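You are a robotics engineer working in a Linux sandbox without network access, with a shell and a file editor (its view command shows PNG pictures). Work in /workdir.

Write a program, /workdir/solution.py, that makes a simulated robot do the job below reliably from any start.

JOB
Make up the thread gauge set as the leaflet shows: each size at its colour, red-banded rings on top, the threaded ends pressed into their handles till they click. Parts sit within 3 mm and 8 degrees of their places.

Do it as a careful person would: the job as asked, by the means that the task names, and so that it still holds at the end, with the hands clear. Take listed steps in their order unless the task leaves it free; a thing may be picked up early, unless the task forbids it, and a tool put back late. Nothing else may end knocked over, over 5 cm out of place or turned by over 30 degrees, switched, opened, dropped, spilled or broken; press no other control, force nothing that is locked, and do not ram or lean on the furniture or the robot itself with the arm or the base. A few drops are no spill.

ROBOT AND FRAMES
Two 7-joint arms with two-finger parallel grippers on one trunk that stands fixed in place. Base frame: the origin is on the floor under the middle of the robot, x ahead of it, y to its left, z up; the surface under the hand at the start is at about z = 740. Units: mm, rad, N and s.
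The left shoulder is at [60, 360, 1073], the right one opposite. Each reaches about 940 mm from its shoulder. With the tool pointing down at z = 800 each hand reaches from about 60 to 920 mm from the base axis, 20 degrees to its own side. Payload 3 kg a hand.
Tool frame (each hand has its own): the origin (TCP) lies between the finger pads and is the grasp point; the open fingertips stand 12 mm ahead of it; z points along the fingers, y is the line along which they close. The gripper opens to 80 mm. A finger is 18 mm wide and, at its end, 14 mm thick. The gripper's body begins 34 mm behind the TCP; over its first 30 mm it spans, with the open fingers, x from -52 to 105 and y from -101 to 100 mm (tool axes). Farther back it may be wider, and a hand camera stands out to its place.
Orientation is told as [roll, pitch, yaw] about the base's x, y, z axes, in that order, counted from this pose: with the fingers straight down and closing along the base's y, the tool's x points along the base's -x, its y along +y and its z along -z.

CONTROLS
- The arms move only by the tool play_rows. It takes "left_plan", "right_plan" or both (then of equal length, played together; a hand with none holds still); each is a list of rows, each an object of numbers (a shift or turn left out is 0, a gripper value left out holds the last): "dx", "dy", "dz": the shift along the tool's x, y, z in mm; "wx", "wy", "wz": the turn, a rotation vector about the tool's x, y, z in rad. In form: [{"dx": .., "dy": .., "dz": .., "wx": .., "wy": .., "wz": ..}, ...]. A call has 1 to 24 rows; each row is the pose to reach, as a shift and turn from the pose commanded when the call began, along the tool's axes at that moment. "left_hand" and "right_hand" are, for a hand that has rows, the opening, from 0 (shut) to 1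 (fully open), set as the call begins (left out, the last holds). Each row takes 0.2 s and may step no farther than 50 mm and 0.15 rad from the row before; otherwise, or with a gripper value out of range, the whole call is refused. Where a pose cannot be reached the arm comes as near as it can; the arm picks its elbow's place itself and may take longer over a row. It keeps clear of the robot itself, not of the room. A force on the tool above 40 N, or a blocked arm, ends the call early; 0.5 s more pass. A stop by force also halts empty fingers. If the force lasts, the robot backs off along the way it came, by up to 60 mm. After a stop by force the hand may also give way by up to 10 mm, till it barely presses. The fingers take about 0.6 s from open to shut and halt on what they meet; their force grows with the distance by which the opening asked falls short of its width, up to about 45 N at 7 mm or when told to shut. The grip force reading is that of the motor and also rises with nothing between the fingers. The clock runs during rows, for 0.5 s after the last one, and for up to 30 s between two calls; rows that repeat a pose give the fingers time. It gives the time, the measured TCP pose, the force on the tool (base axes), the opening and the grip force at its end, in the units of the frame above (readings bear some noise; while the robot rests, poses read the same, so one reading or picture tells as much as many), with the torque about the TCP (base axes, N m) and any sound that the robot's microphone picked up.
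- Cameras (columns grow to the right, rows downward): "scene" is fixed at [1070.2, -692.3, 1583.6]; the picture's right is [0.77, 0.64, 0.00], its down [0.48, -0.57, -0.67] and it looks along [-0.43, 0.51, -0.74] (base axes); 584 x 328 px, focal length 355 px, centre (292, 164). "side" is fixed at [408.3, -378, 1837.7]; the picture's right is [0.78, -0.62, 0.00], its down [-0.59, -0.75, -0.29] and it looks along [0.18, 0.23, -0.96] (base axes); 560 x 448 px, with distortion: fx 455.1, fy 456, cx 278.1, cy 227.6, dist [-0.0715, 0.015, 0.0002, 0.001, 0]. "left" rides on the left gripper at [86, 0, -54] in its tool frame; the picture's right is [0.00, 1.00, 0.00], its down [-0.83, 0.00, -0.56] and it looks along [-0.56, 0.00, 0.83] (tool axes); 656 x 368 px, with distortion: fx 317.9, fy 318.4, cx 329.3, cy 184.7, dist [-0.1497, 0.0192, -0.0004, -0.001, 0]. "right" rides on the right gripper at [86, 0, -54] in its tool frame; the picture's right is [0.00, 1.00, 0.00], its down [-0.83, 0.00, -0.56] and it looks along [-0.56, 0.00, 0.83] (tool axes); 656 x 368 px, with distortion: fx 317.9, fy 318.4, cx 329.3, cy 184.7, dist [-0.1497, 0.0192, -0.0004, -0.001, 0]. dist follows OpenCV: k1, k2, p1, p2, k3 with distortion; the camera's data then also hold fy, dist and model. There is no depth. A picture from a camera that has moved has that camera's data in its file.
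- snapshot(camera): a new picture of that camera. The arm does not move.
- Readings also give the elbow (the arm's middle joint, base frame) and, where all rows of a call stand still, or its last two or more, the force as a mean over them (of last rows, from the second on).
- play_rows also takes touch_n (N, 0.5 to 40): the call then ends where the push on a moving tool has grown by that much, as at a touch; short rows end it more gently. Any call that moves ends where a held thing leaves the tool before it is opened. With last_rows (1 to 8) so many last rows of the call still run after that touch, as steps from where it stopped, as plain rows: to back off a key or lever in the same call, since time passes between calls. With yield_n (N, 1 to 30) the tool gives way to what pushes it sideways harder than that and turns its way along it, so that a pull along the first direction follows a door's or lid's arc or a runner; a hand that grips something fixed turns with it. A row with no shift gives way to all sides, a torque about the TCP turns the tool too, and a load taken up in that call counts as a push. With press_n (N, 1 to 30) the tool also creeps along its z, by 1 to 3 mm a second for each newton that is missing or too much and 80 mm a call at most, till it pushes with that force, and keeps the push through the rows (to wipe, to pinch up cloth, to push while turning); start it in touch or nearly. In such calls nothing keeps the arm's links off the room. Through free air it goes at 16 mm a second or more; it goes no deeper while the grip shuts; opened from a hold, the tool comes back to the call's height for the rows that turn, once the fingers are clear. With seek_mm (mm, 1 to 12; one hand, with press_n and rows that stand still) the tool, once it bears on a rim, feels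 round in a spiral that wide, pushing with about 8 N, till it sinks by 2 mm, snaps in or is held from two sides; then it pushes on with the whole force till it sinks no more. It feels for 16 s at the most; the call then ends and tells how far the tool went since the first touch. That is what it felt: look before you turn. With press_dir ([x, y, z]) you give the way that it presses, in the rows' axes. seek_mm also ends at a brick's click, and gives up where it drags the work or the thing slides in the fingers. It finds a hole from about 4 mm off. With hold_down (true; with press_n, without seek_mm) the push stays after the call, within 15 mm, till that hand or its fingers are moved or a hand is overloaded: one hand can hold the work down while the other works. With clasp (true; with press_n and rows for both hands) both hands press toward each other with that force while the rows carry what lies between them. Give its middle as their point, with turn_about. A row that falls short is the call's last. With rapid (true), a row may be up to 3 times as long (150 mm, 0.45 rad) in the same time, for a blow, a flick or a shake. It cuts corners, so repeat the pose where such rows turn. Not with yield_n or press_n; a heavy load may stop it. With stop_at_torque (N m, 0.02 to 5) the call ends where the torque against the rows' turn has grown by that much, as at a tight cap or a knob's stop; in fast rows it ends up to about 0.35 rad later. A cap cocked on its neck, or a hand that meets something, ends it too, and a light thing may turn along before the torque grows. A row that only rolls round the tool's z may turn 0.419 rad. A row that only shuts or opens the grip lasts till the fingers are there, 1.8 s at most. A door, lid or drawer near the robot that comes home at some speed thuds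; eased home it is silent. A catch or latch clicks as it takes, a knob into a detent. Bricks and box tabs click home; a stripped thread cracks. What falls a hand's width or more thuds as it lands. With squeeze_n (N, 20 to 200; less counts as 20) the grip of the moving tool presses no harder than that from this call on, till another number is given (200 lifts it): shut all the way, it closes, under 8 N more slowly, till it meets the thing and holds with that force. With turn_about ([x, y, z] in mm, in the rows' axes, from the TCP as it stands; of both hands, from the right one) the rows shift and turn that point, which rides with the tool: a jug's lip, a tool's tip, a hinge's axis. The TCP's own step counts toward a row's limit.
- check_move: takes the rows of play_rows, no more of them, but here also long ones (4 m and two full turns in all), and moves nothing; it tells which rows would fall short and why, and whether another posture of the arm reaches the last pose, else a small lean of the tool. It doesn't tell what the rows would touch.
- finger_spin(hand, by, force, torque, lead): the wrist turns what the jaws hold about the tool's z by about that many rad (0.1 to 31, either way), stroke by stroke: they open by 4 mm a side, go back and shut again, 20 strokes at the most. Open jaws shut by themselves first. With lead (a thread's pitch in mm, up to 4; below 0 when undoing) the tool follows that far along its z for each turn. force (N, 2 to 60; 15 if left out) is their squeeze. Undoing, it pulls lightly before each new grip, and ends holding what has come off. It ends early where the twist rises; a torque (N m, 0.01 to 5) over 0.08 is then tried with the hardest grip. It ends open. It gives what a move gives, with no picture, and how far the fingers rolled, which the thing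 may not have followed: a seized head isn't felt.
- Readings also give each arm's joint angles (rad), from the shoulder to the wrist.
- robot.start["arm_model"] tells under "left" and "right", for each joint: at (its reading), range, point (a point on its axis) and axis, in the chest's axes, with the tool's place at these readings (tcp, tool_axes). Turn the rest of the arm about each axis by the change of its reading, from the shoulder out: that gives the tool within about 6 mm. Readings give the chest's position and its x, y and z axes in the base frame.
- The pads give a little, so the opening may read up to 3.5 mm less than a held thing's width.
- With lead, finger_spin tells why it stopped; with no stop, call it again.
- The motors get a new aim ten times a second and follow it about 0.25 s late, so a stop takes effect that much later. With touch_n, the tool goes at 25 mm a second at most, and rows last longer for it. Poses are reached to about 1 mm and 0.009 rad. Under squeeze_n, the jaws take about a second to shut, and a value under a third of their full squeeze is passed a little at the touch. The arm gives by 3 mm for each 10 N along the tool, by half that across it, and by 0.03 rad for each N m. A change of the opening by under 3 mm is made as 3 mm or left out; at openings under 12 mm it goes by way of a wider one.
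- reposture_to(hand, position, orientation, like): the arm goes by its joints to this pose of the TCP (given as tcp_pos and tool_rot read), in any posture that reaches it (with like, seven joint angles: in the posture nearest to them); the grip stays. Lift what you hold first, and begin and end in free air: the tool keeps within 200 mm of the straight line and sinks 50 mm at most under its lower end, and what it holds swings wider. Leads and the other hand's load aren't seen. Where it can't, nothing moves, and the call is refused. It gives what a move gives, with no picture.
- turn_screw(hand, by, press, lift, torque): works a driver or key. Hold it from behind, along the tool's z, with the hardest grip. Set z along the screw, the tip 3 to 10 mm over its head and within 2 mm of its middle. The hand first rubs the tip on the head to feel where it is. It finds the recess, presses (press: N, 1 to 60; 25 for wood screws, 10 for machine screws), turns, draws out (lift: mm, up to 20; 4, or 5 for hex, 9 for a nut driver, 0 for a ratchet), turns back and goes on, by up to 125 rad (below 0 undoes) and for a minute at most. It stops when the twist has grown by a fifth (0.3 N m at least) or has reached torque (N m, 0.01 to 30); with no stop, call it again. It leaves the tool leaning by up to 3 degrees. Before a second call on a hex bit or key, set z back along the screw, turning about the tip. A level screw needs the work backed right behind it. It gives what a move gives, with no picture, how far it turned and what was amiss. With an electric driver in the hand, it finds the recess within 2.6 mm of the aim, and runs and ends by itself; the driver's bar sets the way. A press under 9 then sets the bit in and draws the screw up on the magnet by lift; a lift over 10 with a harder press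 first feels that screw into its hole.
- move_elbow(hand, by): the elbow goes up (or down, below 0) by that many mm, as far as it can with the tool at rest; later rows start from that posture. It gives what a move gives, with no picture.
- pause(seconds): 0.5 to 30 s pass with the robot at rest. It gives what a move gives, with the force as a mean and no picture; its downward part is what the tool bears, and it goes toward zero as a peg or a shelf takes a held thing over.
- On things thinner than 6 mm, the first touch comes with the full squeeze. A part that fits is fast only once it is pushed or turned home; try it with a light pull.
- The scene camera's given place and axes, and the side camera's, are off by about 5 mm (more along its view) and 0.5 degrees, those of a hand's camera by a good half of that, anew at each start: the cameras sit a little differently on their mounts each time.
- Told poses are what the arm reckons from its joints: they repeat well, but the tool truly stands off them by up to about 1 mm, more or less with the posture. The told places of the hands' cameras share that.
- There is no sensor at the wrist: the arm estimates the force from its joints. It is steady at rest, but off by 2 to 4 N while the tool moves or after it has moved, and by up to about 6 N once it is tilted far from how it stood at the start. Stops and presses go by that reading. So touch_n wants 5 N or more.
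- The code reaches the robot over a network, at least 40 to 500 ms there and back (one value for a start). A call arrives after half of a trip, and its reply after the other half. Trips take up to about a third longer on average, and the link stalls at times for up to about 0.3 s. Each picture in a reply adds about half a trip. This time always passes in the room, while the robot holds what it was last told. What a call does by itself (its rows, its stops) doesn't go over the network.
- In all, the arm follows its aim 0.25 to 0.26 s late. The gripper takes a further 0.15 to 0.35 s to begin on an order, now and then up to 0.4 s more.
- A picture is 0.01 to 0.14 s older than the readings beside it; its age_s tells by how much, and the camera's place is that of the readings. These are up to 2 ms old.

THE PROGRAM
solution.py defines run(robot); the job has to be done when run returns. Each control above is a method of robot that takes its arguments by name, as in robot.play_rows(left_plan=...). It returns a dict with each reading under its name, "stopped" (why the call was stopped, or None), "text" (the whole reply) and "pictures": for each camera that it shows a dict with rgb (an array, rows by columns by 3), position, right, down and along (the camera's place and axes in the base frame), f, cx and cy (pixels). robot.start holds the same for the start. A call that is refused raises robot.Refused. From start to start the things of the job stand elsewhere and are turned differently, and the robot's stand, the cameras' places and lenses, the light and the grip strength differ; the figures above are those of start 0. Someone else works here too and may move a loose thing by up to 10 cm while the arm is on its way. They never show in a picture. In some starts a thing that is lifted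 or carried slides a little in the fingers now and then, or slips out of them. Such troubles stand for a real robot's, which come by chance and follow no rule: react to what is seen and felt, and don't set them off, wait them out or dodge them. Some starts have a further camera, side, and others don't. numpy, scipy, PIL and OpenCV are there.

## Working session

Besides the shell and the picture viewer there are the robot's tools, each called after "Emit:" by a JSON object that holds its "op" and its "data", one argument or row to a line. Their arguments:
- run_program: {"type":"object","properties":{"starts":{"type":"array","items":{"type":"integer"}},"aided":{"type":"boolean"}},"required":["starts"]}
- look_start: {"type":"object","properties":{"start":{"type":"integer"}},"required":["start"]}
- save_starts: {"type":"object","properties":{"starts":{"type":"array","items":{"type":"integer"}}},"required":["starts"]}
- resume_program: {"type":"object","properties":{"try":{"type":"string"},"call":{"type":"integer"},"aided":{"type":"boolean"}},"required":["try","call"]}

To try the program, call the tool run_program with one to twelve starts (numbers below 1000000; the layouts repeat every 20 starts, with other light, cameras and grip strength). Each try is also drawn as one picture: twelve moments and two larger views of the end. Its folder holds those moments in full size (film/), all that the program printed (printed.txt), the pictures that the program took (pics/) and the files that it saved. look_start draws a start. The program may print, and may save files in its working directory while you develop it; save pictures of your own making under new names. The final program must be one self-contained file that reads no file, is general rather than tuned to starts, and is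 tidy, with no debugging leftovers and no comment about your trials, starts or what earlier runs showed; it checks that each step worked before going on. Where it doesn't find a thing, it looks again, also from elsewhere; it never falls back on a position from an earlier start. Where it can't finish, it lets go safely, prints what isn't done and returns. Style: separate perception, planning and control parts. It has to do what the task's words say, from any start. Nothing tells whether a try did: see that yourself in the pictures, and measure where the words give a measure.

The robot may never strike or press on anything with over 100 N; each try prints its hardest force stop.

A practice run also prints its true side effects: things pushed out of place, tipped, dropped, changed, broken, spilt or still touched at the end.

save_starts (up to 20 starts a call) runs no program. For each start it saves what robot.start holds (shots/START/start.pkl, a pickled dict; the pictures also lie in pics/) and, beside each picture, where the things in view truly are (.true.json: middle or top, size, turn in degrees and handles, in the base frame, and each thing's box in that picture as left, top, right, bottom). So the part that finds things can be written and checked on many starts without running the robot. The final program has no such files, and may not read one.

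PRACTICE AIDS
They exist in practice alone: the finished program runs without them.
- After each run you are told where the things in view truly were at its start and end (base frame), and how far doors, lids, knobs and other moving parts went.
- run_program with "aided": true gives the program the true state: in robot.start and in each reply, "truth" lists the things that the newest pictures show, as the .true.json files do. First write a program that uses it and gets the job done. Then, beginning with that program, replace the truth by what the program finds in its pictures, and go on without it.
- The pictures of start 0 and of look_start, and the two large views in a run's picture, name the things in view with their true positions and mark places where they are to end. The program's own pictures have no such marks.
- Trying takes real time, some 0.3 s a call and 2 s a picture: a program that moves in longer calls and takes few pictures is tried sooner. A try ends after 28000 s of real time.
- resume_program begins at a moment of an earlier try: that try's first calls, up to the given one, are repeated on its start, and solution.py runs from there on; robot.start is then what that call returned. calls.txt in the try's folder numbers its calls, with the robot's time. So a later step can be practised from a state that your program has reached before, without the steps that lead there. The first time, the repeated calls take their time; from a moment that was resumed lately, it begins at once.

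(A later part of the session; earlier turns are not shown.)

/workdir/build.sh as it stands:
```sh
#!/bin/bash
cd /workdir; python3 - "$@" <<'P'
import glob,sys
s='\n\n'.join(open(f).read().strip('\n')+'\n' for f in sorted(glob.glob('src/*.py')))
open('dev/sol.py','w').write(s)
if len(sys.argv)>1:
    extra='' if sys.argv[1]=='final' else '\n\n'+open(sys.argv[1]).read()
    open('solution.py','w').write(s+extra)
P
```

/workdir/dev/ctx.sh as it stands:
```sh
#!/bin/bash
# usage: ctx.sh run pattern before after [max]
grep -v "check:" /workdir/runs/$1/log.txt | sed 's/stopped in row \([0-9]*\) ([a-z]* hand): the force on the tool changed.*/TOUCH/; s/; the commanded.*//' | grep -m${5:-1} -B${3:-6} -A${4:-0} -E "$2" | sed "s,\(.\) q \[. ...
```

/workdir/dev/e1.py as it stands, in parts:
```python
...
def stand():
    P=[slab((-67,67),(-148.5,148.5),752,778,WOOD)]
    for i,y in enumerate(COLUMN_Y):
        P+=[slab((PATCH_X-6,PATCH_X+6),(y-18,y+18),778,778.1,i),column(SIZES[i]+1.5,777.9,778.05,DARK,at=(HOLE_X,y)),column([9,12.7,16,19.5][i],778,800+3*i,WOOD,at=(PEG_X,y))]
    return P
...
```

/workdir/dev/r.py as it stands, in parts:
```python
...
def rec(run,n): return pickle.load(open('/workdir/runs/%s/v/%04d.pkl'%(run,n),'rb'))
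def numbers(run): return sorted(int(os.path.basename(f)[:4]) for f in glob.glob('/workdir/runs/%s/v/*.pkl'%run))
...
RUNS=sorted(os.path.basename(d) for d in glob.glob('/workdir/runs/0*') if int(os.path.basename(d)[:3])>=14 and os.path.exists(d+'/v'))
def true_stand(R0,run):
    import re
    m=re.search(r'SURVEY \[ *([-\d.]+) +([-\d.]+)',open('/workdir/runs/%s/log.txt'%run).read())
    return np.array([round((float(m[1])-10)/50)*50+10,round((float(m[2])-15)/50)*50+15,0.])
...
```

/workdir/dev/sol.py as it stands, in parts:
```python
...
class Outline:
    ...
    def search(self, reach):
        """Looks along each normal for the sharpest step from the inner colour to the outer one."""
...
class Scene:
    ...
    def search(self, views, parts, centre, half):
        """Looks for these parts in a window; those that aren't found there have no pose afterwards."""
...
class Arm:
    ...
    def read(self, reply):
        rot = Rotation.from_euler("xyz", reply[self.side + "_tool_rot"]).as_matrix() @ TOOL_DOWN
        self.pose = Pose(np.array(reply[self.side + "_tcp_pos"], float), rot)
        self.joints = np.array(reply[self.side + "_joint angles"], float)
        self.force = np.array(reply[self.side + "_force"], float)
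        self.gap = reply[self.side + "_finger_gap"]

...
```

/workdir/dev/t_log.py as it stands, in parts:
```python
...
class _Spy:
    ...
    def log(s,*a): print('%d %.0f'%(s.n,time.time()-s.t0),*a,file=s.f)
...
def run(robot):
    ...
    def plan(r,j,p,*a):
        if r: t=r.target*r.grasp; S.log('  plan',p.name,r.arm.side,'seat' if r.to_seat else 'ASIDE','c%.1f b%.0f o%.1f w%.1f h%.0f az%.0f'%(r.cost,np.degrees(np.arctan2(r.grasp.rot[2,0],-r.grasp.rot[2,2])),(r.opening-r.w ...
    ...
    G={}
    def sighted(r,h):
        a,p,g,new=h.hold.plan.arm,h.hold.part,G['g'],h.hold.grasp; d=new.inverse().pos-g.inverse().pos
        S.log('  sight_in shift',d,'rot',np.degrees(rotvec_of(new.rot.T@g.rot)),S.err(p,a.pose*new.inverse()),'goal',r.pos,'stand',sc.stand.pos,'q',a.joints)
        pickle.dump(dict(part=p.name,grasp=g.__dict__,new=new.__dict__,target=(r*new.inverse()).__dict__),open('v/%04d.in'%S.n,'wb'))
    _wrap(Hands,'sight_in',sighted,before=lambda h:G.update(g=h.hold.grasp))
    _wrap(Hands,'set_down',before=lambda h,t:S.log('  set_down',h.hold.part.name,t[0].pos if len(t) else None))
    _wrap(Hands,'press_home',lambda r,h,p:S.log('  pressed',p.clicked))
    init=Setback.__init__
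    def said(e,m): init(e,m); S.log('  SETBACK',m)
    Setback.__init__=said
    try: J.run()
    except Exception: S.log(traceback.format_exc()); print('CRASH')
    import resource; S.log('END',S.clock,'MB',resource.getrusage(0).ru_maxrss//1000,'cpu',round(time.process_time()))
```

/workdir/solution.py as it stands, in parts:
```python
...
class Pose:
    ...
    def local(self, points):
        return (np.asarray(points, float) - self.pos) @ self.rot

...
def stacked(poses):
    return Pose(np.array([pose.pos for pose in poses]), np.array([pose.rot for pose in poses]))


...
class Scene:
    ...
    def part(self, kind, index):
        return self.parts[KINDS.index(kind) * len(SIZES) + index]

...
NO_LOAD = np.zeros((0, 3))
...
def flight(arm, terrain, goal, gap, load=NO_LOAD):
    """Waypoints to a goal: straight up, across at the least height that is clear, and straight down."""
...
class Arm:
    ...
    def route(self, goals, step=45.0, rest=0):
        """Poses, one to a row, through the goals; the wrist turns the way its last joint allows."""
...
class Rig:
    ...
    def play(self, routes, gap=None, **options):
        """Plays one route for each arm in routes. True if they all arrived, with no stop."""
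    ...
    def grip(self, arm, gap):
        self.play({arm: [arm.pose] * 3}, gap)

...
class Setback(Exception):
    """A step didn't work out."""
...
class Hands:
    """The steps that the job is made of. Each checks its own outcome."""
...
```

Emit:
{"op": "run_program", "data": {
  "starts": [20,22,26,27,29,30],
  "aided": true
}}

```text
start 20: the program ran to its end; ended at 688 s after 406 calls; force stops 0; side effects: none; picture: runs/019_start20/film.png
truly, at the start (base frame, mm): twelve millimetre go ring middle [630.0, 66.0, 759.0], turned -172.0 degrees; twelve millimetre no-go ring middle [668.0, 153.0, 757.0], turned -90.0 degrees; yellow plug gauge handle middle [755.0, 140.0, 791.0], turned -90.0 degrees; sixteen millimetre go ring middle [712.0, 65.0, 760.0], turned 114.0 degrees; sixteen millimetre no-go ring middle [550.0, 128.0, 758.0], turned -26.0 degrees; green plug gauge handle middle [801.0, 82.0, 777.0], turned -85.0 degrees; twenty millimetre go ring middle [517.0, -297.0, 757.0], turned 119.0 degrees; twenty millimetre no-go ring middle [668.0, -423.0, 758.0], turned -90.0 degrees; blue plug gauge handle middle [805.0, -389.0, 777.0], turned -75.0 degrees; twenty-four millimetre go ring middle [668.0, -335.0, 762.0], turned -90.0 degrees; twenty-four millimetre no-go ring middle [541.0, -411.0, 759.0], turned 81.0 degrees; purple plug gauge handle middle [802.0, -291.0, 777.0], turned 6.0 degrees; twelve millimetre go end middle [705.0, 197.0, 758.0], turned -154.0 degrees; sixteen millimetre go end middle [583.0, 317.0, 748.0], turned 82.0 degrees; twenty millimetre go end middle [650.0, -616.0, 750.0], turned -95.0 degrees; twenty-four millimetre go end middle [568.0, -483.0, 764.0], turned -160.0 degrees
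truly, at the end (base frame, mm): twelve millimetre go ring middle [642.0, -22.0, 785.0], turned -172.0 degrees; twelve millimetre no-go ring middle [643.0, -22.0, 797.0], turned -90.0 degrees; yellow plug gauge handle middle [702.0, -22.0, 800.0], turned -89.0 degrees; sixteen millimetre go ring middle [642.0, -85.0, 786.0], turned 129.0 degrees; sixteen millimetre no-go ring middle [642.0, -85.0, 800.0], turned -27.0 degrees; green plug gauge handle middle [702.0, -85.0, 800.0], turned -30.0 degrees; twenty millimetre go ring middle [642.0, -156.0, 787.0], turned 106.0 degrees; twenty millimetre no-go ring middle [642.0, -156.0, 802.0], turned -90.0 degrees; blue plug gauge handle middle [703.0, -156.0, 800.0], turned -30.0 degrees; twenty-four millimetre go ring middle [643.0, -234.0, 788.0], turned -91.0 degrees; twenty-four millimetre no-go ring middle [642.0, -234.0, 805.0], turned 81.0 degrees; purple plug gauge handle middle [702.0, -234.0, 800.0], turned -30.0 degrees; twelve millimetre go end middle [703.0, -22.0, 843.0], turned 61.0 degrees; sixteen millimetre go end middle [702.0, -85.0, 843.0], turned -148.0 degrees; twenty millimetre go end middle [703.0, -156.0, 844.0], turned -88.0 degrees; twenty-four millimetre go end middle [702.0, -234.0, 845.0], turned -43.0 degrees
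The set is made up.

start 22: the program ran to its end; ended at 931 s after 425 calls; force stops 0; side effects: none; picture: runs/019_start22/film.png
truly, at the start (base frame, mm): twelve millimetre go ring middle [450.0, 139.0, 747.0], turned 25.0 degrees; twelve millimetre no-go ring middle [618.0, 203.0, 757.0], turned -90.0 degrees; yellow plug gauge handle middle [705.0, 190.0, 791.0], turned -90.0 degrees; sixteen millimetre go ring middle [618.0, 115.0, 760.0], turned -90.0 degrees; sixteen millimetre no-go ring middle [532.0, 203.0, 758.0], turned -90.0 degrees; green plug gauge handle middle [733.0, 91.0, 789.0], turned -128.0 degrees; twenty millimetre go ring middle [461.0, -331.0, 756.0], turned 177.0 degrees; twenty millimetre no-go ring middle [618.0, -373.0, 758.0], turned -90.0 degrees; blue plug gauge handle middle [754.0, -391.0, 777.0], turned -72.0 degrees; twenty-four millimetre go ring middle [618.0, -285.0, 762.0], turned -90.0 degrees; twenty-four millimetre no-go ring middle [532.0, -373.0, 759.0], turned -90.0 degrees; purple plug gauge handle middle [707.0, -231.0, 789.0], turned 170.0 degrees; twelve millimetre go end middle [670.0, 235.0, 758.0], turned -81.0 degrees; sixteen millimetre go end middle [515.0, 278.0, 760.0], turned -151.0 degrees; twenty millimetre go end middle [624.0, -464.0, 762.0], turned 176.0 degrees; twenty-four millimetre go end middle [596.0, -472.0, 764.0], turned 144.0 degrees
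truly, at the end (base frame, mm): twelve millimetre go ring middle [593.0, 27.0, 785.0], turned 25.0 degrees; twelve millimetre no-go ring middle [592.0, 28.0, 797.0], turned -76.0 degrees; yellow plug gauge handle middle [653.0, 28.0, 800.0], turned -90.0 degrees; sixteen millimetre go ring middle [593.0, -36.0, 786.0], turned -90.0 degrees; sixteen millimetre no-go ring middle [593.0, -36.0, 800.0], turned -90.0 degrees; green plug gauge handle middle [653.0, -36.0, 800.0], turned -150.0 degrees; twenty millimetre go ring middle [592.0, -106.0, 787.0], turned 176.0 degrees; twenty millimetre no-go ring middle [593.0, -106.0, 802.0], turned -91.0 degrees; blue plug gauge handle middle [652.0, -107.0, 800.0], turned -90.0 degrees; twenty-four millimetre go ring middle [592.0, -184.0, 788.0], turned -90.0 degrees; twenty-four millimetre no-go ring middle [592.0, -184.0, 805.0], turned -90.0 degrees; purple plug gauge handle middle [652.0, -184.0, 800.0], turned 150.0 degrees; twelve millimetre go end middle [653.0, 28.0, 842.0], turned -94.0 degrees; sixteen millimetre go end middle [653.0, -36.0, 843.0], turned 71.0 degrees; twenty millimetre go end middle [652.0, -107.0, 844.0], turned -48.0 degrees; twenty-four millimetre go end middle [652.0, -184.0, 845.0], turned 11.0 degrees
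M20 end: it slipped out of the fingers.
M12 end: it slipped out of the fingers.
The set is made up.

start 26: the program ran to its end; ended at 882 s after 488 calls; force stops 0; side effects: none; picture: runs/019_start26/film.png
truly, at the start (base frame, mm): twelve millimetre go ring middle [399.0, 25.0, 759.0], turned 25.0 degrees; twelve millimetre no-go ring middle [518.0, 153.0, 757.0], turned -90.0 degrees; yellow plug gauge handle middle [605.0, 140.0, 791.0], turned -90.0 degrees; sixteen millimetre go ring middle [550.0, 92.0, 760.0], turned -107.0 degrees; sixteen millimetre no-go ring middle [432.0, 153.0, 758.0], turned -90.0 degrees; green plug gauge handle middle [653.0, 80.0, 777.0], turned 134.0 degrees; twenty millimetre go ring middle [432.0, -335.0, 761.0], turned -90.0 degrees; twenty millimetre no-go ring middle [558.0, -416.0, 758.0], turned -141.0 degrees; blue plug gauge handle middle [666.0, -405.0, 777.0], turned 79.0 degrees; twenty-four millimetre go ring middle [518.0, -335.0, 762.0], turned -90.0 degrees; twenty-four millimetre no-go ring middle [383.0, -457.0, 759.0], turned 72.0 degrees; purple plug gauge handle middle [605.0, -340.0, 791.0], turned -90.0 degrees; twelve millimetre go end middle [531.0, 205.0, 758.0], turned 172.0 degrees; sixteen millimetre go end middle [490.0, 253.0, 760.0], turned 176.0 degrees; twenty millimetre go end middle [511.0, -512.0, 762.0], turned 35.0 degrees; twenty-four millimetre go end middle [470.0, -500.0, 776.0], turned -90.0 degrees
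truly, at the end (base frame, mm): twelve millimetre go ring middle [493.0, -23.0, 785.0], turned 27.0 degrees; twelve millimetre no-go ring middle [493.0, -22.0, 797.0], turned -91.0 degrees; yellow plug gauge handle middle [553.0, -23.0, 800.0], turned -90.0 degrees; sixteen millimetre go ring middle [493.0, -86.0, 786.0], turned -108.0 degrees; sixteen millimetre no-go ring middle [493.0, -86.0, 800.0], turned -90.0 degrees; green plug gauge handle middle [553.0, -86.0, 800.0], turned -149.0 degrees; twenty millimetre go ring middle [492.0, -157.0, 787.0], turned -91.0 degrees; twenty millimetre no-go ring middle [492.0, -157.0, 802.0], turned -128.0 degrees; blue plug gauge handle middle [553.0, -157.0, 800.0], turned 89.0 degrees; twenty-four millimetre go ring middle [492.0, -234.0, 788.0], turned -90.0 degrees; twenty-four millimetre no-go ring middle [492.0, -235.0, 805.0], turned 69.0 degrees; purple plug gauge handle middle [552.0, -235.0, 800.0], turned -90.0 degrees; twelve millimetre go end middle [553.0, -23.0, 842.0], turned 48.0 degrees; sixteen millimetre go end middle [553.0, -86.0, 843.0], turned -11.0 degrees; twenty millimetre go end middle [553.0, -157.0, 844.0], turned -126.0 degrees; twenty-four millimetre go end middle [552.0, -235.0, 845.0], turned -90.0 degrees
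M16 handle: it slipped out of the fingers.
M20 end: it slipped out of the fingers.
The set is made up.

start 27: the program ran to its end; ended at 859 s after 437 calls; force stops 0; side effects: none; picture: runs/019_start27/film.png
truly, at the start (base frame, mm): twelve millimetre go ring middle [282.0, 180.0, 747.0], turned -52.0 degrees; twelve millimetre no-go ring middle [490.0, 257.0, 757.0], turned -4.0 degrees; yellow plug gauge handle middle [555.0, 240.0, 791.0], turned -90.0 degrees; sixteen millimetre go ring middle [468.0, 165.0, 760.0], turned -90.0 degrees; sixteen millimetre no-go ring middle [402.0, 239.0, 758.0], turned -17.0 degrees; green plug gauge handle middle [561.0, 110.0, 789.0], turned -21.0 degrees; twenty millimetre go ring middle [305.0, -167.0, 755.0], turned 165.0 degrees; twenty millimetre no-go ring middle [468.0, -323.0, 758.0], turned -90.0 degrees; blue plug gauge handle middle [535.0, -354.0, 789.0], turned -95.0 degrees; twenty-four millimetre go ring middle [468.0, -235.0, 762.0], turned -90.0 degrees; twenty-four millimetre no-go ring middle [326.0, -314.0, 758.0], turned 28.0 degrees; purple plug gauge handle middle [534.0, -275.0, 790.0], turned 59.0 degrees; twelve millimetre go end middle [465.0, 323.0, 758.0], turned -168.0 degrees; sixteen millimetre go end middle [405.0, 303.0, 760.0], turned -129.0 degrees; twenty millimetre go end middle [476.0, -415.0, 762.0], turned 11.0 degrees; twenty-four millimetre go end middle [372.0, -424.0, 764.0], turned 26.0 degrees
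truly, at the end (base frame, mm): twelve millimetre go ring middle [442.0, 79.0, 785.0], turned -51.0 degrees; twelve millimetre no-go ring middle [442.0, 79.0, 797.0], turned -5.0 degrees; yellow plug gauge handle middle [502.0, 78.0, 800.0], turned -90.0 degrees; sixteen millimetre go ring middle [442.0, 16.0, 786.0], turned -105.0 degrees; sixteen millimetre no-go ring middle [442.0, 15.0, 800.0], turned -16.0 degrees; green plug gauge handle middle [502.0, 16.0, 800.0], turned -30.0 degrees; twenty millimetre go ring middle [442.0, -55.0, 787.0], turned 150.0 degrees; twenty millimetre no-go ring middle [442.0, -55.0, 802.0], turned -90.0 degrees; blue plug gauge handle middle [502.0, -55.0, 800.0], turned -89.0 degrees; twenty-four millimetre go ring middle [442.0, -133.0, 788.0], turned -90.0 degrees; twenty-four millimetre no-go ring middle [442.0, -134.0, 805.0], turned 44.0 degrees; purple plug gauge handle middle [502.0, -134.0, 800.0], turned 30.0 degrees; twelve millimetre go end middle [502.0, 78.0, 842.0], turned 34.0 degrees; sixteen millimetre go end middle [502.0, 16.0, 843.0], turned 91.0 degrees; twenty millimetre go end middle [502.0, -55.0, 844.0], turned -141.0 degrees; twenty-four millimetre go end middle [502.0, -134.0, 845.0], turned 34.0 degrees
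M24 no-go ring: the arm didn't get above it.
The set is made up.

start 29: the program ran to its end; ended at 775 s after 407 calls; force stops 1, the hardest at 40 N; side effects: none; picture: runs/019_start29/film.png
truly, at the start (base frame, mm): twelve millimetre go ring middle [351.0, 10.0, 759.0], turned -88.0 degrees; twelve millimetre no-go ring middle [442.0, 187.0, 757.0], turned 82.0 degrees; yellow plug gauge handle middle [555.0, 190.0, 791.0], turned -90.0 degrees; sixteen millimetre go ring middle [468.0, 115.0, 760.0], turned -90.0 degrees; sixteen millimetre no-go ring middle [368.0, 140.0, 758.0], turned -18.0 degrees; green plug gauge handle middle [599.0, 94.0, 777.0], turned 26.0 degrees; twenty millimetre go ring middle [339.0, -305.0, 761.0], turned 114.0 degrees; twenty millimetre no-go ring middle [492.0, -360.0, 758.0], turned -1.0 degrees; blue plug gauge handle middle [629.0, -367.0, 777.0], turned -27.0 degrees; twenty-four millimetre go ring middle [468.0, -285.0, 762.0], turned -90.0 degrees; twenty-four millimetre no-go ring middle [365.0, -393.0, 759.0], turned -102.0 degrees; purple plug gauge handle middle [602.0, -310.0, 777.0], turned -70.0 degrees; twelve millimetre go end middle [460.0, 257.0, 758.0], turned -136.0 degrees; sixteen millimetre go end middle [345.0, 296.0, 760.0], turned 165.0 degrees; twenty millimetre go end middle [462.0, -455.0, 762.0], turned 127.0 degrees; twenty-four millimetre go end middle [367.0, -463.0, 764.0], turned 173.0 degrees
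truly, at the end (base frame, mm): twelve millimetre go ring middle [443.0, 28.0, 785.0], turned -87.0 degrees; twelve millimetre no-go ring middle [443.0, 28.0, 797.0], turned 82.0 degrees; yellow plug gauge handle middle [503.0, 28.0, 800.0], turned -90.0 degrees; sixteen millimetre go ring middle [442.0, -35.0, 786.0], turned -90.0 degrees; sixteen millimetre no-go ring middle [443.0, -35.0, 800.0], turned -21.0 degrees; green plug gauge handle middle [502.0, -35.0, 800.0], turned -30.0 degrees; twenty millimetre go ring middle [443.0, -106.0, 787.0], turned 112.0 degrees; twenty millimetre no-go ring middle [443.0, -106.0, 802.0], turned -2.0 degrees; blue plug gauge handle middle [503.0, -106.0, 800.0], turned -30.0 degrees; twenty-four millimetre go ring middle [442.0, -184.0, 788.0], turned -90.0 degrees; twenty-four millimetre no-go ring middle [443.0, -184.0, 805.0], turned -177.0 degrees; purple plug gauge handle middle [503.0, -184.0, 800.0], turned -90.0 degrees; twelve millimetre go end middle [503.0, 28.0, 842.0], turned 55.0 degrees; sixteen millimetre go end middle [502.0, -35.0, 844.0], turned 61.0 degrees; twenty millimetre go end middle [503.0, -106.0, 844.0], turned 164.0 degrees; twenty-four millimetre go end middle [503.0, -184.0, 845.0], turned -42.0 degrees
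The set is made up.

start 30: the program ran to its end; ended at 794 s after 409 calls; force stops 1, the hardest at 40 N; side effects: none; picture: runs/019_start30/film.png
truly, at the start (base frame, mm): twelve millimetre go ring middle [420.0, 204.0, 759.0], turned 26.0 degrees; twelve millimetre no-go ring middle [518.0, 303.0, 757.0], turned -90.0 degrees; yellow plug gauge handle middle [605.0, 290.0, 791.0], turned -90.0 degrees; sixteen millimetre go ring middle [536.0, 201.0, 760.0], turned 83.0 degrees; sixteen millimetre no-go ring middle [369.0, 295.0, 754.0], turned -37.0 degrees; green plug gauge handle middle [631.0, 169.0, 789.0], turned -46.0 degrees; twenty millimetre go ring middle [361.0, -227.0, 756.0], turned 38.0 degrees; twenty millimetre no-go ring middle [514.0, -265.0, 758.0], turned 20.0 degrees; blue plug gauge handle middle [620.0, -306.0, 789.0], turned -98.0 degrees; twenty-four millimetre go ring middle [518.0, -185.0, 762.0], turned -90.0 degrees; twenty-four millimetre no-go ring middle [344.0, -318.0, 747.0], turned -76.0 degrees; purple plug gauge handle middle [605.0, -190.0, 791.0], turned -90.0 degrees; twelve millimetre go end middle [571.0, 413.0, 758.0], turned -121.0 degrees; sixteen millimetre go end middle [496.0, 409.0, 760.0], turned -1.0 degrees; twenty millimetre go end middle [555.0, -350.0, 775.0], turned -90.0 degrees; twenty-four millimetre go end middle [470.0, -350.0, 776.0], turned -90.0 degrees
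truly, at the end (base frame, mm): twelve millimetre go ring middle [492.0, 128.0, 785.0], turned 26.0 degrees; twelve millimetre no-go ring middle [492.0, 128.0, 797.0], turned -90.0 degrees; yellow plug gauge handle middle [553.0, 128.0, 800.0], turned -90.0 degrees; sixteen millimetre go ring middle [492.0, 64.0, 786.0], turned 82.0 degrees; sixteen millimetre no-go ring middle [493.0, 65.0, 800.0], turned -34.0 degrees; green plug gauge handle middle [553.0, 65.0, 800.0], turned -90.0 degrees; twenty millimetre go ring middle [493.0, -6.0, 787.0], turned 35.0 degrees; twenty millimetre no-go ring middle [493.0, -6.0, 802.0], turned 21.0 degrees; blue plug gauge handle middle [553.0, -6.0, 800.0], turned -90.0 degrees; twenty-four millimetre go ring middle [493.0, -84.0, 788.0], turned -87.0 degrees; twenty-four millimetre no-go ring middle [492.0, -84.0, 805.0], turned -75.0 degrees; purple plug gauge handle middle [553.0, -84.0, 800.0], turned -90.0 degrees; twelve millimetre go end middle [553.0, 128.0, 842.0], turned 101.0 degrees; sixteen millimetre go end middle [553.0, 65.0, 843.0], turned 59.0 degrees; twenty millimetre go end middle [553.0, -6.0, 844.0], turned -90.0 degrees; twenty-four millimetre go end middle [553.0, -84.0, 845.0], turned -90.0 degrees
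The set is made up.
```

```bash
cd /workdir; for r in runs/019_*; do echo "#### $r"; grep -E "SURVEY|SETBACK|SEEK|MAKE ROOM|END|Traceback|seek_mm|review .* False|limit at 40|thud|left the|touch_n': 34" $r/log.txt | cut -c1-140; done; for s in 29 30; do dev/ctx.sh 019_start$s "limit at 40" 3 3; echo; done;  grep -B6 -A5 "didn't get above" runs/019_start27/log.txt | cut -c1-330
```

```text
#### runs/019_start20
21 107 SURVEY [ 659.7 -135.5   -0.3] []
64 200   review M20 go ring False [-0.39] err [ 48.  -48.5   8. ] t19/0 seat  
66 203   review M20 go ring False [-0.41] err [ 48.  -48.5   8. ] t19/0 seat  
70 209   SEEK M20 go ring err [-0.1  0.1 -0.6] t0/0
406 969 END 687.6 MB 409 cpu 96
#### runs/019_start22
21 122 SURVEY [609.  -84.9  -0.3] []
307 877     play r {} [ 594.2 -336.5  849.1] F [-0.8 -0.8  1.4] g 0.0 stopped in row 5 (right hand): the held thing left the tool; the comma
308 878   SETBACK it slipped out of the fingers
312 888   SEEK M20 end err [-0.6 -0.   0. ] t90/90
376 1188     play l {} [658.1 182.9 824.5] F [-1.3 -0.1  0.1] g 0.0 stopped in row 8 (left hand): the held thing left the tool; the commande
377 1189   SETBACK it slipped out of the fingers
381 1197   SEEK M12 end err [-0.9 -0.3  0. ] t90/90
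425 1374 END 930.6 MB 413 cpu 105
#### runs/019_start26
21 115 SURVEY [ 509.6 -135.1   -0.1] []
103 298   review M24 no-go ring False [-0.36] err [-53.  -12.1   0.3] t0/0 seat  
106 303   review M24 no-go ring False [-0.34] err [-53.  -12.1   0.3] t0/0 seat  
110 310   SEEK M24 no-go ring err [-0.5 -0.5 -0.9] t1/0
214 494     play l {} [652.6  80.5 830. ] F [ 1.   0.4 -2.4] g 0.0 stopped in row 3 (left hand): the held thing left the tool; the commanded
215 497   SETBACK it slipped out of the fingers
219 504   SEEK M16 handle err [0.2 0.5 0.5] t90/90
253 589     play r {'press_n': 10, 'seek_mm': 3} [555.5 -88.4 820.3] F [1.5 1.3 1.4] g 23.7 stopped in row 5 (right hand): it sank and bears
322 736     play r {} [ 500.7 -345.3  823.1] F [ 1.3 -0.2  1.8] g 0.0 stopped in row 8 (right hand): the held thing left the tool; the comma
323 738   SETBACK it slipped out of the fingers
327 746   SEEK M20 end err [ 0.  -0.3  0. ] t90/90
488 1306 END 881.6 MB 417 cpu 115
#### runs/019_start27
24 129 SURVEY [459.7 -34.9   0. ] []
127 327   SETBACK the arm didn't get above it
132 337   SEEK M24 no-go ring err [ 0.  -0.  -1.6] t24/24
437 1316 END 859.2 MB 405 cpu 107
#### runs/019_start29
21 118 SURVEY [460.  -85.1   0.4] []
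271 682     play r {'press_n': 20} [ 503.3 -183.9  880.6] F [ 0.2 -1.2  0.3] g 0.0 stopped in row 3 (right hand): the force on the tool pass
351 961   review M12 end False [-0.45] err [104.3  15.2   0. ] t90/90 seat  
353 965   review M12 end False [-0.56] err [104.3  15.2   0. ] t90/90 seat  
357 972   SEEK M12 end err [0.3 0.6 0. ] t90/90
407 1122 END 774.5 MB 419 cpu 98
#### runs/019_start30
21 120 SURVEY [509.5  15.3   0.5] []
84 261   review M24 go ring False [-0.4] err [ 86.7 -14.1   0.1] t1/0 seat  
86 265   review M24 go ring False [-0.4] err [ 86.7 -14.1   0.1] t1/0 seat  
90 271   SEEK M24 go ring err [-0.7  1.2 -0.2] t0/0
296 792     play l {'press_n': 28} [554.6  63.8 876.5] F [ 1.5 -1.5  0.6] g 0.0 stopped in row 3 (left hand): the force on the tool passed i
409 1201 END 793.8 MB 411 cpu 104
263 654     r {'press_n': 9} [ 508.4 -187.2  858.7] F [ 0.  -2.8  7.4] g 22.8   
268 669   review M24 end True [0.52] err [0.3 0.2 0.5] t0/0 seat [-0.3 -0.1  4.9] 
270 676     r {'touch_n': 8.0} [ 503.1 -184.1  884.5] F [-0.2 -1.4  0.2] g 0.0 TOUCH
271 682     r {'press_n': 20} [ 503.3 -183.9  880.6] F [ 0.2 -1.2  0.3] g 0.0 the force on the tool passed its limit at 40 N (the readings are from af
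272 687   pressed True
274 690   review M24 end True [0.58, 0.48] err [-0.5  0.1  4.8] t0/0 seat [-1.3  0.2  4.3] 
274 690 == M20 end clock 511.5

292 759   review M16 end True [0.53] err [-0.3 -0.1 -0.8] t0/2 seat [-0.3  0.   4.6] 
294 768     l {'touch_n': 8.0} [553.9  64.1 881.9] F [ 0.7 -1.3  1.5] g 0.0 TOUCH
295 783     l {'press_n': 20} [554.6  63.  880.2] F [-1.7  1.2 20.2] g 0.0   
296 792     l {'press_n': 28} [554.6  63.8 876.5] F [ 1.5 -1.5  0.6] g 0.0 the force on the tool passed its limit at 40 N (the readings are from after
297 797   pressed True
299 800   review M16 end True [0.49, 0.42] err [-0.6  0.6  1.2] t0/0 seat [ 0.9 -0.2  0.7] 
299 800 == M12 end clock 563.3

122 323     play r {} [ 324.9 -313.5  815. ] F [1.4 0.7 1. ] g 74.0   right hand out of reach, approached as far as the arm can: row 6 (row 6: joint 4, 7 at its end (1 is at the shoulder); short by 2.0 mm and 0.105 rad)
123 324     move r {'by': 200} [ 324.8 -313.4  815. ] F [1.3 0.7 1.1] g 74.0   
124 325     play r {} [ 326.9 -312.6  814.2] F [ 1.9 -1.2  0.7] g 74.0   right hand out of reach, approached as far as the arm can: row 4 (row 4: joint 4, 7 at its end (1 is at the shoulder); short by 2.0 mm and 0.105 rad)
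125 325     move r {'by': 200} [ 326.7 -312.6  814.3] F [ 1.5 -1.   0.3] g 74.0   
126 326     play r {} [ 327.1 -311.7  813.4] F [ 1.4 -0.5  1.6] g 74.0   right hand out of reach, approached as far as the arm can: row 4 (row 4: joint 4, 7 at its end (1 is at the shoulder); short by 2.0 mm and 0.105 rad)
127 327     move r {'by': 200} [ 327.  -311.6  813.5] F [ 1.3 -0.5  1.7] g 74.0   
127 327   SETBACK the arm didn't get above it
129 333     move r {'by': 200} [ 319.5 -319.9  938.9] F [ 1.3 -0.4 -0.3] g 80.1   
132 337   SEEK M24 no-go ring err [ 0.  -0.  -1.6] t24/24
132 337 == M24 no-go ring clock 246.7
134 342   review M24 no-go ring True [0.56, 0.56] err [ 0.1 -0.1 -1.4] t24/24 seat  
135 344    check: right hand would fall short: row 14 (row 14: joint 4 at its end (1 is at the shoulder); short by 8.0 mm and 0.0 rad; another posture of the arm reaches the last pose)
```

```bash
cd /workdir && cat > dev/e36.py <<'E'
from r import *
import re
np.set_printoptions(precision=0,suppress=True,linewidth=200)
vec=lambda s:np.array(s.split(),float)
for run in RUNS:
    L=open('/workdir/runs/%s/log.txt'%run).read().split('\n'); N=numbers(run)
    for i,l in enumerate(L):
        if m:=re.search(r'== (M\d+ [-a-z ]+) clock',l): name=m[1]
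        if m:=re.search(r"touch_n': 8.0} \[(.*?)\]",l): last=vec(m[1])
        if 'left the tool' in l and 'held' in l or 'INJECT' in l:
            n=int(l.split()[0]); p=vec(re.search(r'\[(.*?)\]',l)[1]); st=true_stand(None,run)
            t=rec(run,[k for k in N if k>n][1])['truth'].get(name)
            print(run,n,name.ljust(14),'picked',last-st,'slip',p-st,'landed',np.array(t['centre'])-st,t['tilt'])
E
cd dev; python3 e36.py
```

```text
015_start2 53 M16 go ring    picked [  8. 199. 765.] slip [  9. 200. 789.] landed [  7. 200. 760.] 0
015_start2 244 M16 handle     picked [123. 177. 817.] slip [112. 157. 856.] landed [123. 177. 789.] 0
015_start4 349 M20 end        picked [  64. -329.  768.] slip [  64. -330.  792.] landed [  52. -302.  762.] 90
015_start5 94 M24 go ring    picked [   8. -200.  766.] slip [   8. -200.  790.] landed [   7. -200.  762.] 0
015_start5 422 M12 end        picked [ -1. 367. 765.] slip [ -1. 367. 789.] landed [ 11. 376. 758.] 90
016_start13 552 M16 handle     picked [ 95. 205. 820.] slip [ 95. 205. 844.] landed [ 96. 205. 791.] 0
016_start13 662 M16 handle     picked [ 96. 205. 819.] slip [ 95. 204. 843.] landed [ 94. 205. 791.] 0
018_start8 176 M12 no-go ring picked [  8. 268. 765.] slip [-20. 121. 861.] landed [ -7. 180. 757.] 0
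018_start8 376 M16 end        picked [-23. 244. 768.] slip [-15. 215. 832.] landed [-11. 232. 760.] 90
019_start22 307 M20 end        picked [ -16. -254.  768.] slip [ -16. -252.  849.] landed [ -24. -250.  762.] 90
019_start22 376 M12 end        picked [ 49. 319. 765.] slip [ 48. 268. 824.] landed [ 47. 272. 758.] 90
019_start26 214 M16 handle     picked [143. 216. 806.] slip [143. 216. 830.] landed [204. 248. 750.] 90
019_start26 322 M20 end        picked [ -24. -256.  769.] slip [  -9. -210.  823.] landed [ -26. -207.  762.] 90
```

```bash
cd /workdir && python3 - <<'E'
s=open('dev/t_log.py').read()
inj='''    rng=np.random.default_rng(int(abs(robot.start['left_tcp_pos'][0]*1000+robot.start['right_tcp_pos'][1]*10))+SEED); trav=Hands.travel; dropped=set()
    def travel(h,arm,goal,gap=None,load=NO_LOAD,terrain=None):
        if h.hold and len(load) and h.hold.plan.to_seat and h.hold.part.name not in dropped and np.linalg.norm(goal.pos-arm.pose.pos)>90 and rng.random()<.3:
            dropped.add(h.hold.part.name); R=arm.route(flight(arm,terrain,goal,arm.gap,load),15)
            loc=np.abs(sc.stand.local(stacked(R).pos))[:,1]; ks=[k for k in range(len(R)) if loc[k]<190 and (loc[k]>70 or k<len(R)*.8)]
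            if ks:
                h.rig.play({arm:R[:rng.choice(ks)+1]}); S.log('  INJECT',arm.pose.pos); h.rig.grip(arm,min(arm.gap+14,80)); h.rig.grip(arm,0); h.rig.slipped=True; return False
        return trav(h,arm,goal,gap,load,terrain)
    Hands.travel=travel
'''
open('dev/t_drop.py','w').write('SEED=0\n'+s.replace("    init=Setback.__init__",inj+"    init=Setback.__init__"))
E
./build.sh final && cp solution.py v/good_ctx6a.py && ./build.sh dev/t_drop.py
```

```text
(no output)
```

Emit:
{"op": "run_program", "data": {
  "starts": [11,12,15,17,19],
  "aided": true
}}

```text
start 11: the program ran to its end; ended at 3172 s after 1387 calls; force stops 1, the hardest at 40 N; side effects: none; picture: runs/020_start11/film.png
truly, at the start (base frame, mm): twelve millimetre go ring middle [310.0, 151.0, 747.0], turned 96.0 degrees; twelve millimetre no-go ring middle [428.0, 282.0, 757.0], turned 157.0 degrees; yellow plug gauge handle middle [555.0, 290.0, 791.0], turned -90.0 degrees; sixteen millimetre go ring middle [468.0, 215.0, 760.0], turned -90.0 degrees; sixteen millimetre no-go ring middle [294.0, 252.0, 746.0], turned -16.0 degrees; green plug gauge handle middle [562.0, 132.0, 789.0], turned 114.0 degrees; twenty millimetre go ring middle [288.0, -168.0, 749.0], turned 168.0 degrees; twenty millimetre no-go ring middle [468.0, -273.0, 758.0], turned -90.0 degrees; blue plug gauge handle middle [555.0, -340.0, 764.0], turned 3.0 degrees; twenty-four millimetre go ring middle [468.0, -185.0, 762.0], turned -90.0 degrees; twenty-four millimetre no-go ring middle [350.0, -271.0, 759.0], turned -116.0 degrees; purple plug gauge handle middle [555.0, -190.0, 791.0], turned -90.0 degrees; twelve millimetre go end middle [472.0, 401.0, 758.0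], turned -90.0 degrees; sixteen millimetre go end middle [375.0, 364.0, 760.0], turned 4.0 degrees; twenty millimetre go end middle [505.0, -350.0, 775.0], turned -90.0 degrees; twenty-four millimetre go end middle [448.0, -380.0, 764.0], turned -30.0 degrees
truly, at the end (base frame, mm): twelve millimetre go ring middle [443.0, 128.0, 785.0], turned 96.0 degrees; twelve millimetre no-go ring middle [442.0, 129.0, 797.0], turned 156.0 degrees; yellow plug gauge handle middle [503.0, 129.0, 800.0], turned -89.0 degrees; sixteen millimetre go ring middle [442.0, 66.0, 786.0], turned -90.0 degrees; sixteen millimetre no-go ring middle [442.0, 66.0, 800.0], turned -16.0 degrees; green plug gauge handle middle [503.0, 66.0, 800.0], turned 90.0 degrees; twenty millimetre go ring middle [442.0, -5.0, 787.0], turned 168.0 degrees; twenty millimetre no-go ring middle [455.0, -170.0, 758.0], turned 88.0 degrees; blue plug gauge handle middle [503.0, -6.0, 800.0], turned -91.0 degrees; twenty-four millimetre go ring middle [443.0, -84.0, 788.0], turned -90.0 degrees; twenty-four millimetre no-go ring middle [442.0, -83.0, 805.0], turned -56.0 degrees; purple plug gauge handle middle [502.0, -84.0, 800.0], turned -90.0 degrees; twelve millimetre go end middle [503.0, 129.0, 842.0], turned 51.0 degrees; sixteen millimetre go end middle [465.0, 99.0, 786.0], turned 99.0 degrees; twenty millimetre go end middle [503.0, -6.0, 844.0], turned -88.0 degrees; twenty-four millimetre go end middle [502.0, -84.0, 845.0], turned 34.0 degrees
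M20 no-go ring: it slipped out of the fingers.
M20 no-go ring: it wasn't found.
M16 no-go ring: it slipped out of the fingers.
M12 no-go ring: it slipped out of the fingers.
M20 no-go ring: it wasn't found.
M20 no-go ring: it wasn't found.
M20 no-go ring: it wasn't found.
M20 no-go ring: it wasn't found.
M20 no-go ring: it wasn't found.
M20 no-go ring: it wasn't found.
M20 no-go ring: it wasn't found.
M20 no-go ring: it wasn't found.
M12 handle: it slipped out of the fingers.
M16 handle: it slipped out of the fingers.
M16 end: it slipped out of the fingers.
M16 end: there is no room to take it.
M16 end: there is no room to take it.
M16 end: there is no room to take it.
M16 end: there is no room to take it.
M16 end: there is no room to take it.
M16 end: there is no room to take it.
M16 end: there is no room to take it.
M16 end: there is no room to take it.
M16 end: there is no room to take it.
M12 end: it slipped out of the fingers.
Not done: M20 no-go ring, M16 end.

start 12: the program ran to its end; ended at 4038 s after 2002 calls; force stops 0; side effects: none; picture: runs/020_start12/film.png
truly, at the start (base frame, mm): twelve millimetre go ring middle [444.0, 292.0, 759.0], turned -8.0 degrees; twelve millimetre no-go ring middle [512.0, 331.0, 757.0], turned -91.0 degrees; yellow plug gauge handle middle [605.0, 340.0, 791.0], turned -90.0 degrees; sixteen millimetre go ring middle [518.0, 265.0, 760.0], turned -90.0 degrees; sixteen millimetre no-go ring middle [432.0, 353.0, 758.0], turned -90.0 degrees; green plug gauge handle middle [613.0, 227.0, 789.0], turned 111.0 degrees; twenty millimetre go ring middle [404.0, -135.0, 761.0], turned -21.0 degrees; twenty millimetre no-go ring middle [518.0, -223.0, 758.0], turned -90.0 degrees; blue plug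 gauge handle middle [686.0, -282.0, 752.0], turned -146.0 degrees; twenty-four millimetre go ring middle [518.0, -135.0, 762.0], turned -90.0 degrees; twenty-four millimetre no-go ring middle [373.0, -232.0, 757.0], turned -66.0 degrees; purple plug gauge handle middle [678.0, -92.0, 754.0], turned 1.0 degrees; twelve millimetre go end middle [517.0, 422.0, 758.0], turned -174.0 degrees; sixteen millimetre go end middle [482.0, 394.0, 760.0], turned -71.0 degrees; twenty millimetre go end middle [555.0, -300.0, 775.0], turned -90.0 degrees; twenty-four millimetre go end middle [432.0, -333.0, 764.0], turned -110.0 degrees
truly, at the end (base frame, mm): twelve millimetre go ring middle [492.0, 178.0, 785.0], turned -7.0 degrees; twelve millimetre no-go ring middle [492.0, 178.0, 797.0], turned -92.0 degrees; yellow plug gauge handle middle [552.0, 178.0, 800.0], turned 92.0 degrees; sixteen millimetre go ring middle [492.0, 115.0, 786.0], turned 70.0 degrees; sixteen millimetre no-go ring middle [432.0, 353.0, 758.0], turned -90.0 degrees; green plug gauge handle middle [553.0, 115.0, 800.0], turned 90.0 degrees; twenty millimetre go ring middle [492.0, 44.0, 787.0], turned -24.0 degrees; twenty millimetre no-go ring middle [492.0, 44.0, 802.0], turned -90.0 degrees; blue plug gauge handle middle [553.0, 44.0, 800.0], turned 90.0 degrees; twenty-four millimetre go ring middle [492.0, -34.0, 788.0], turned -89.0 degrees; twenty-four millimetre no-go ring middle [492.0, -34.0, 805.0], turned -50.0 degrees; purple plug gauge handle middle [552.0, -34.0, 800.0], turned 150.0 degrees; twelve millimetre go end middle [553.0, 179.0, 850.0], turned 43.0 degrees; sixteen millimetre go end middle [553.0, 115.0, 843.0], turned 173.0 degrees; twenty millimetre go end middle [553.0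, 44.0, 844.0], turned -92.0 degrees; twenty-four millimetre go end middle [552.0, -34.0, 845.0], turned -70.0 degrees
M16 go ring: it slipped out of the fingers.
M16 go ring: it doesn't sit right.
M16 go ring: it wasn't found.
M20 go ring: it slipped out of the fingers.
M16 go ring: it wasn't found.
M16 go ring: it wasn't found.
M16 go ring: it wasn't found.
M16 go ring: it wasn't found.
M16 go ring: it wasn't found.
M16 go ring: it wasn't found.
M16 go ring: it wasn't found.
M24 no-go ring: it slipped out of the fingers.
M12 handle: it slipped out of the fingers.
M16 end: it slipped out of the fingers.
M12 end: it slipped out of the fingers.
M12 end: it wasn't found.
M12 end: it wasn't found.
M12 end: it wasn't found.
M12 end: it wasn't found.
M12 end: it wasn't found.
M12 end: it wasn't found.
M12 end: it wasn't found.
M12 end: it wasn't found.
M12 end: it wasn't found.
M12 handle: it has left its seat.
M12 handle: the fingers met something on the way down.
Not done: M16 go ring, M16 no-go ring, M12 end.

start 15: the program ran to its end; ended at 2881 s after 1461 calls; force stops 0; side effects: none; picture: runs/020_start15/film.png
truly, at the start (base frame, mm): twelve millimetre go ring middle [417.0, 113.0, 754.0], turned 145.0 degrees; twelve millimetre no-go ring middle [587.0, 232.0, 757.0], turned -63.0 degrees; yellow plug gauge handle middle [655.0, 240.0, 791.0], turned -90.0 degrees; sixteen millimetre go ring middle [547.0, 158.0, 760.0], turned -141.0 degrees; sixteen millimetre no-go ring middle [380.0, 236.0, 746.0], turned 32.0 degrees; green plug gauge handle middle [624.0, 179.0, 789.0], turned 178.0 degrees; twenty millimetre go ring middle [395.0, -182.0, 749.0], turned 75.0 degrees; twenty millimetre no-go ring middle [568.0, -323.0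, 758.0], turned -90.0 degrees; blue plug gauge handle middle [634.0, -349.0, 789.0], turned 105.0 degrees; twenty-four millimetre go ring middle [568.0, -235.0, 762.0], turned -90.0 degrees; twenty-four millimetre no-go ring middle [450.0, -322.0, 759.0], turned -22.0 degrees; purple plug gauge handle middle [655.0, -240.0, 791.0], turned -90.0 degrees; twelve millimetre go end middle [555.0, 359.0, 758.0], turned 160.0 degrees; sixteen millimetre go end middle [472.0, 341.0, 760.0], turned -141.0 degrees; twenty millimetre go end middle [565.0, -419.0, 762.0], turned 33.0 degrees; twenty-four millimetre go end middle [520.0, -400.0, 776.0], turned -90.0 degrees
truly, at the end (base frame, mm): twelve millimetre go ring middle [543.0, 78.0, 785.0], turned 149.0 degrees; twelve millimetre no-go ring middle [543.0, 78.0, 797.0], turned -48.0 degrees; yellow plug gauge handle middle [603.0, 78.0, 800.0], turned -150.0 degrees; sixteen millimetre go ring middle [542.0, 16.0, 786.0], turned -141.0 degrees; sixteen millimetre no-go ring middle [542.0, 16.0, 800.0], turned 31.0 degrees; green plug gauge handle middle [603.0, 16.0, 800.0], turned 150.0 degrees; twenty millimetre go ring middle [542.0, -56.0, 787.0], turned 79.0 degrees; twenty millimetre no-go ring middle [552.0, -170.0, 805.0], turned 49.0 degrees; blue plug gauge handle middle [602.0, -56.0, 800.0], turned 150.0 degrees; twenty-four millimetre go ring middle [543.0, -133.0, 788.0], turned -90.0 degrees; twenty-four millimetre no-go ring middle [542.0, -134.0, 805.0], turned -35.0 degrees; purple plug gauge handle middle [602.0, -134.0, 800.0], turned -90.0 degrees; twelve millimetre go end middle [603.0, 78.0, 842.0], turned 65.0 degrees; sixteen millimetre go end middle [574.0, 86.0, 786.0], turned 23.0 degrees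; twenty millimetre go end middle [602.0, -56.0, 844.0], turned 6.0 degrees; twenty-four millimetre go end middle [602.0, -134.0, 845.0], turned 64.0 degrees
M20 go ring: it slipped out of the fingers.
M24 no-go ring: it slipped out of the fingers.
M20 no-go ring: it slipped out of the fingers.
M20 no-go ring: it wasn't found.
M20 no-go ring: it wasn't found.
M20 no-go ring: it wasn't found.
M20 no-go ring: it wasn't found.
M20 no-go ring: it wasn't found.
M20 no-go ring: it wasn't found.
M20 no-go ring: it wasn't found.
M20 no-go ring: it wasn't found.
M20 no-go ring: it wasn't found.
M12 handle: it slipped out of the fingers.
M12 handle: the fingers shut on 18 mm instead of 17 mm.
M16 end: it slipped out of the fingers.
M16 end: there is no room to take it.
M16 end: there is no room to take it.
M16 end: there is no room to take it.
M16 end: there is no room to take it.
M16 end: there is no room to take it.
M16 end: there is no room to take it.
M16 end: there is no room to take it.
M16 end: there is no room to take it.
M16 end: there is no room to take it.
M24 end: it slipped out of the fingers.
M24 end: the fingers met something on the way down.
M24 end: the fingers met something on the way down.
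Not done: M20 no-go ring, M16 end.

start 17: the program ran to its end; ended at 833 s after 469 calls; force stops 1, the hardest at 40 N; side effects: none; picture: runs/020_start17/film.png
truly, at the start (base frame, mm): twelve millimetre go ring middle [386.0, 11.0, 759.0], turned 52.0 degrees; twelve millimetre no-go ring middle [518.0, 153.0, 757.0], turned -90.0 degrees; yellow plug gauge handle middle [605.0, 140.0, 791.0], turned -90.0 degrees; sixteen millimetre go ring middle [518.0, 65.0, 760.0], turned -90.0 degrees; sixteen millimetre no-go ring middle [333.0, 153.0, 746.0], turned -69.0 degrees; green plug gauge handle middle [635.0, 73.0, 789.0], turned 95.0 degrees; twenty millimetre go ring middle [428.0, -389.0, 761.0], turned 74.0 degrees; twenty millimetre no-go ring middle [518.0, -423.0, 758.0], turned -90.0 degrees; blue plug gauge handle middle [570.0, -444.0, 789.0], turned 175.0 degrees; twenty-four millimetre go ring middle [518.0, -335.0, 762.0], turned -90.0 degrees; twenty-four millimetre no-go ring middle [341.0, -408.0, 747.0], turned 4.0 degrees; purple plug gauge handle middle [605.0, -340.0, 791.0], turned -90.0 degrees; twelve millimetre go end middle [499.0, 258.0, 758.0], turned -18.0 degrees; sixteen millimetre go end middle [392.0, 235.0, 760.0], turned -94.0 degrees; twenty millimetre go end middle [467.0, -607.0, 750.0], turned -100.0 degrees; twenty-four millimetre go end middle [403.0, -535.0, 764.0], turned 6.0 degrees
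truly, at the end (base frame, mm): twelve millimetre go ring middle [493.0, -22.0, 785.0], turned 52.0 degrees; twelve millimetre no-go ring middle [492.0, -21.0, 797.0], turned -89.0 degrees; yellow plug gauge handle middle [553.0, -21.0, 800.0], turned -90.0 degrees; sixteen millimetre go ring middle [492.0, -85.0, 786.0], turned -90.0 degrees; sixteen millimetre no-go ring middle [493.0, -85.0, 800.0], turned -71.0 degrees; green plug gauge handle middle [552.0, -85.0, 800.0], turned 90.0 degrees; twenty millimetre go ring middle [492.0, -156.0, 787.0], turned 92.0 degrees; twenty millimetre no-go ring middle [492.0, -156.0, 802.0], turned -104.0 degrees; blue plug gauge handle middle [552.0, -156.0, 800.0], turned 150.0 degrees; twenty-four millimetre go ring middle [492.0, -234.0, 788.0], turned -120.0 degrees; twenty-four millimetre no-go ring middle [492.0, -234.0, 805.0], turned 3.0 degrees; purple plug gauge handle middle [553.0, -234.0, 800.0], turned -90.0 degrees; twelve millimetre go end middle [553.0, -21.0, 842.0], turned 56.0 degrees; sixteen millimetre go end middle [552.0, -85.0, 843.0], turned -176.0 degrees; twenty millimetre go end middle [552.0, -156.0, 845.0], turned -124.0 degrees; twenty-four millimetre go end middle [553.0, -234.0, 845.0], turned -5.0 degrees
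M12 go ring: it slipped out of the fingers.
M20 go ring: it slipped out of the fingers.
M24 go ring: it slipped out of the fingers.
M12 no-go ring: it slipped out of the fingers.
M20 handle: it slipped out of the fingers.
The set is made up.

start 19: the program ran to its end; ended at 1261 s after 656 calls; force stops 0; side effects: none; picture: runs/020_start19/film.png
truly, at the start (base frame, mm): twelve millimetre go ring middle [409.0, 140.0, 747.0], turned -120.0 degrees; twelve millimetre no-go ring middle [608.0, 239.0, 757.0], turned -93.0 degrees; yellow plug gauge handle middle [655.0, 240.0, 791.0], turned -90.0 degrees; sixteen millimetre go ring middle [568.0, 165.0, 760.0], turned -90.0 degrees; sixteen millimetre no-go ring middle [456.0, 238.0, 758.0], turned 125.0 degrees; green plug gauge handle middle [728.0, 99.0, 750.0], turned 85.0 degrees; twenty millimetre go ring middle [410.0, -148.0, 756.0], turned -158.0 degrees; twenty millimetre no-go ring middle [568.0, -323.0, 758.0], turned -90.0 degrees; blue plug gauge handle middle [655.0, -310.0, 791.0], turned -90.0 degrees; twenty-four millimetre go ring middle [568.0, -235.0, 762.0], turned -90.0 degrees; twenty-four millimetre no-go ring middle [392.0, -297.0, 747.0], turned 34.0 degrees; purple plug gauge handle middle [655.0, -240.0, 791.0], turned -90.0 degrees; twelve millimetre go end middle [605.0, 330.0, 773.0], turned -90.0 degrees; sixteen millimetre go end middle [537.0, 381.0, 748.0], turned 65.0 degrees; twenty millimetre go end middle [605.0, -400.0, 775.0], turned -90.0 degrees; twenty-four millimetre go end middle [451.0, -343.0, 764.0], turned -167.0 degrees
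truly, at the end (base frame, mm): twelve millimetre go ring middle [543.0, 78.0, 785.0], turned -121.0 degrees; twelve millimetre no-go ring middle [543.0, 78.0, 797.0], turned -79.0 degrees; yellow plug gauge handle middle [603.0, 78.0, 800.0], turned 90.0 degrees; sixteen millimetre go ring middle [543.0, 15.0, 786.0], turned -90.0 degrees; sixteen millimetre no-go ring middle [542.0, 15.0, 800.0], turned 125.0 degrees; green plug gauge handle middle [603.0, 15.0, 800.0], turned 31.0 degrees; twenty millimetre go ring middle [543.0, -56.0, 787.0], turned -157.0 degrees; twenty millimetre no-go ring middle [542.0, -56.0, 802.0], turned -89.0 degrees; blue plug gauge handle middle [602.0, -57.0, 800.0], turned 89.0 degrees; twenty-four millimetre go ring middle [543.0, -134.0, 788.0], turned -90.0 degrees; twenty-four millimetre no-go ring middle [543.0, -134.0, 805.0], turned 82.0 degrees; purple plug gauge handle middle [603.0, -134.0, 800.0], turned -90.0 degrees; twelve millimetre go end middle [603.0, 78.0, 842.0], turned -87.0 degrees; sixteen millimetre go end middle [603.0, 15.0, 843.0], turned 124.0 degrees; twenty millimetre go end middle [602.0, -57.0, 844.0], turned -89.0 degrees; twenty-four millimetre go end middle [603.0, -134.0, 845.0], turned -117.0 degrees
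M20 go ring: it slipped out of the fingers.
M24 no-go ring: it slipped out of the fingers.
M20 no-go ring: it slipped out of the fingers.
M20 no-go ring: it wasn't found.
M16 handle: it slipped out of the fingers.
M16 handle: it doesn't sit right.
M12 handle: it slipped out of the fingers.
M20 handle: it slipped out of the fingers.
The set is made up.
```

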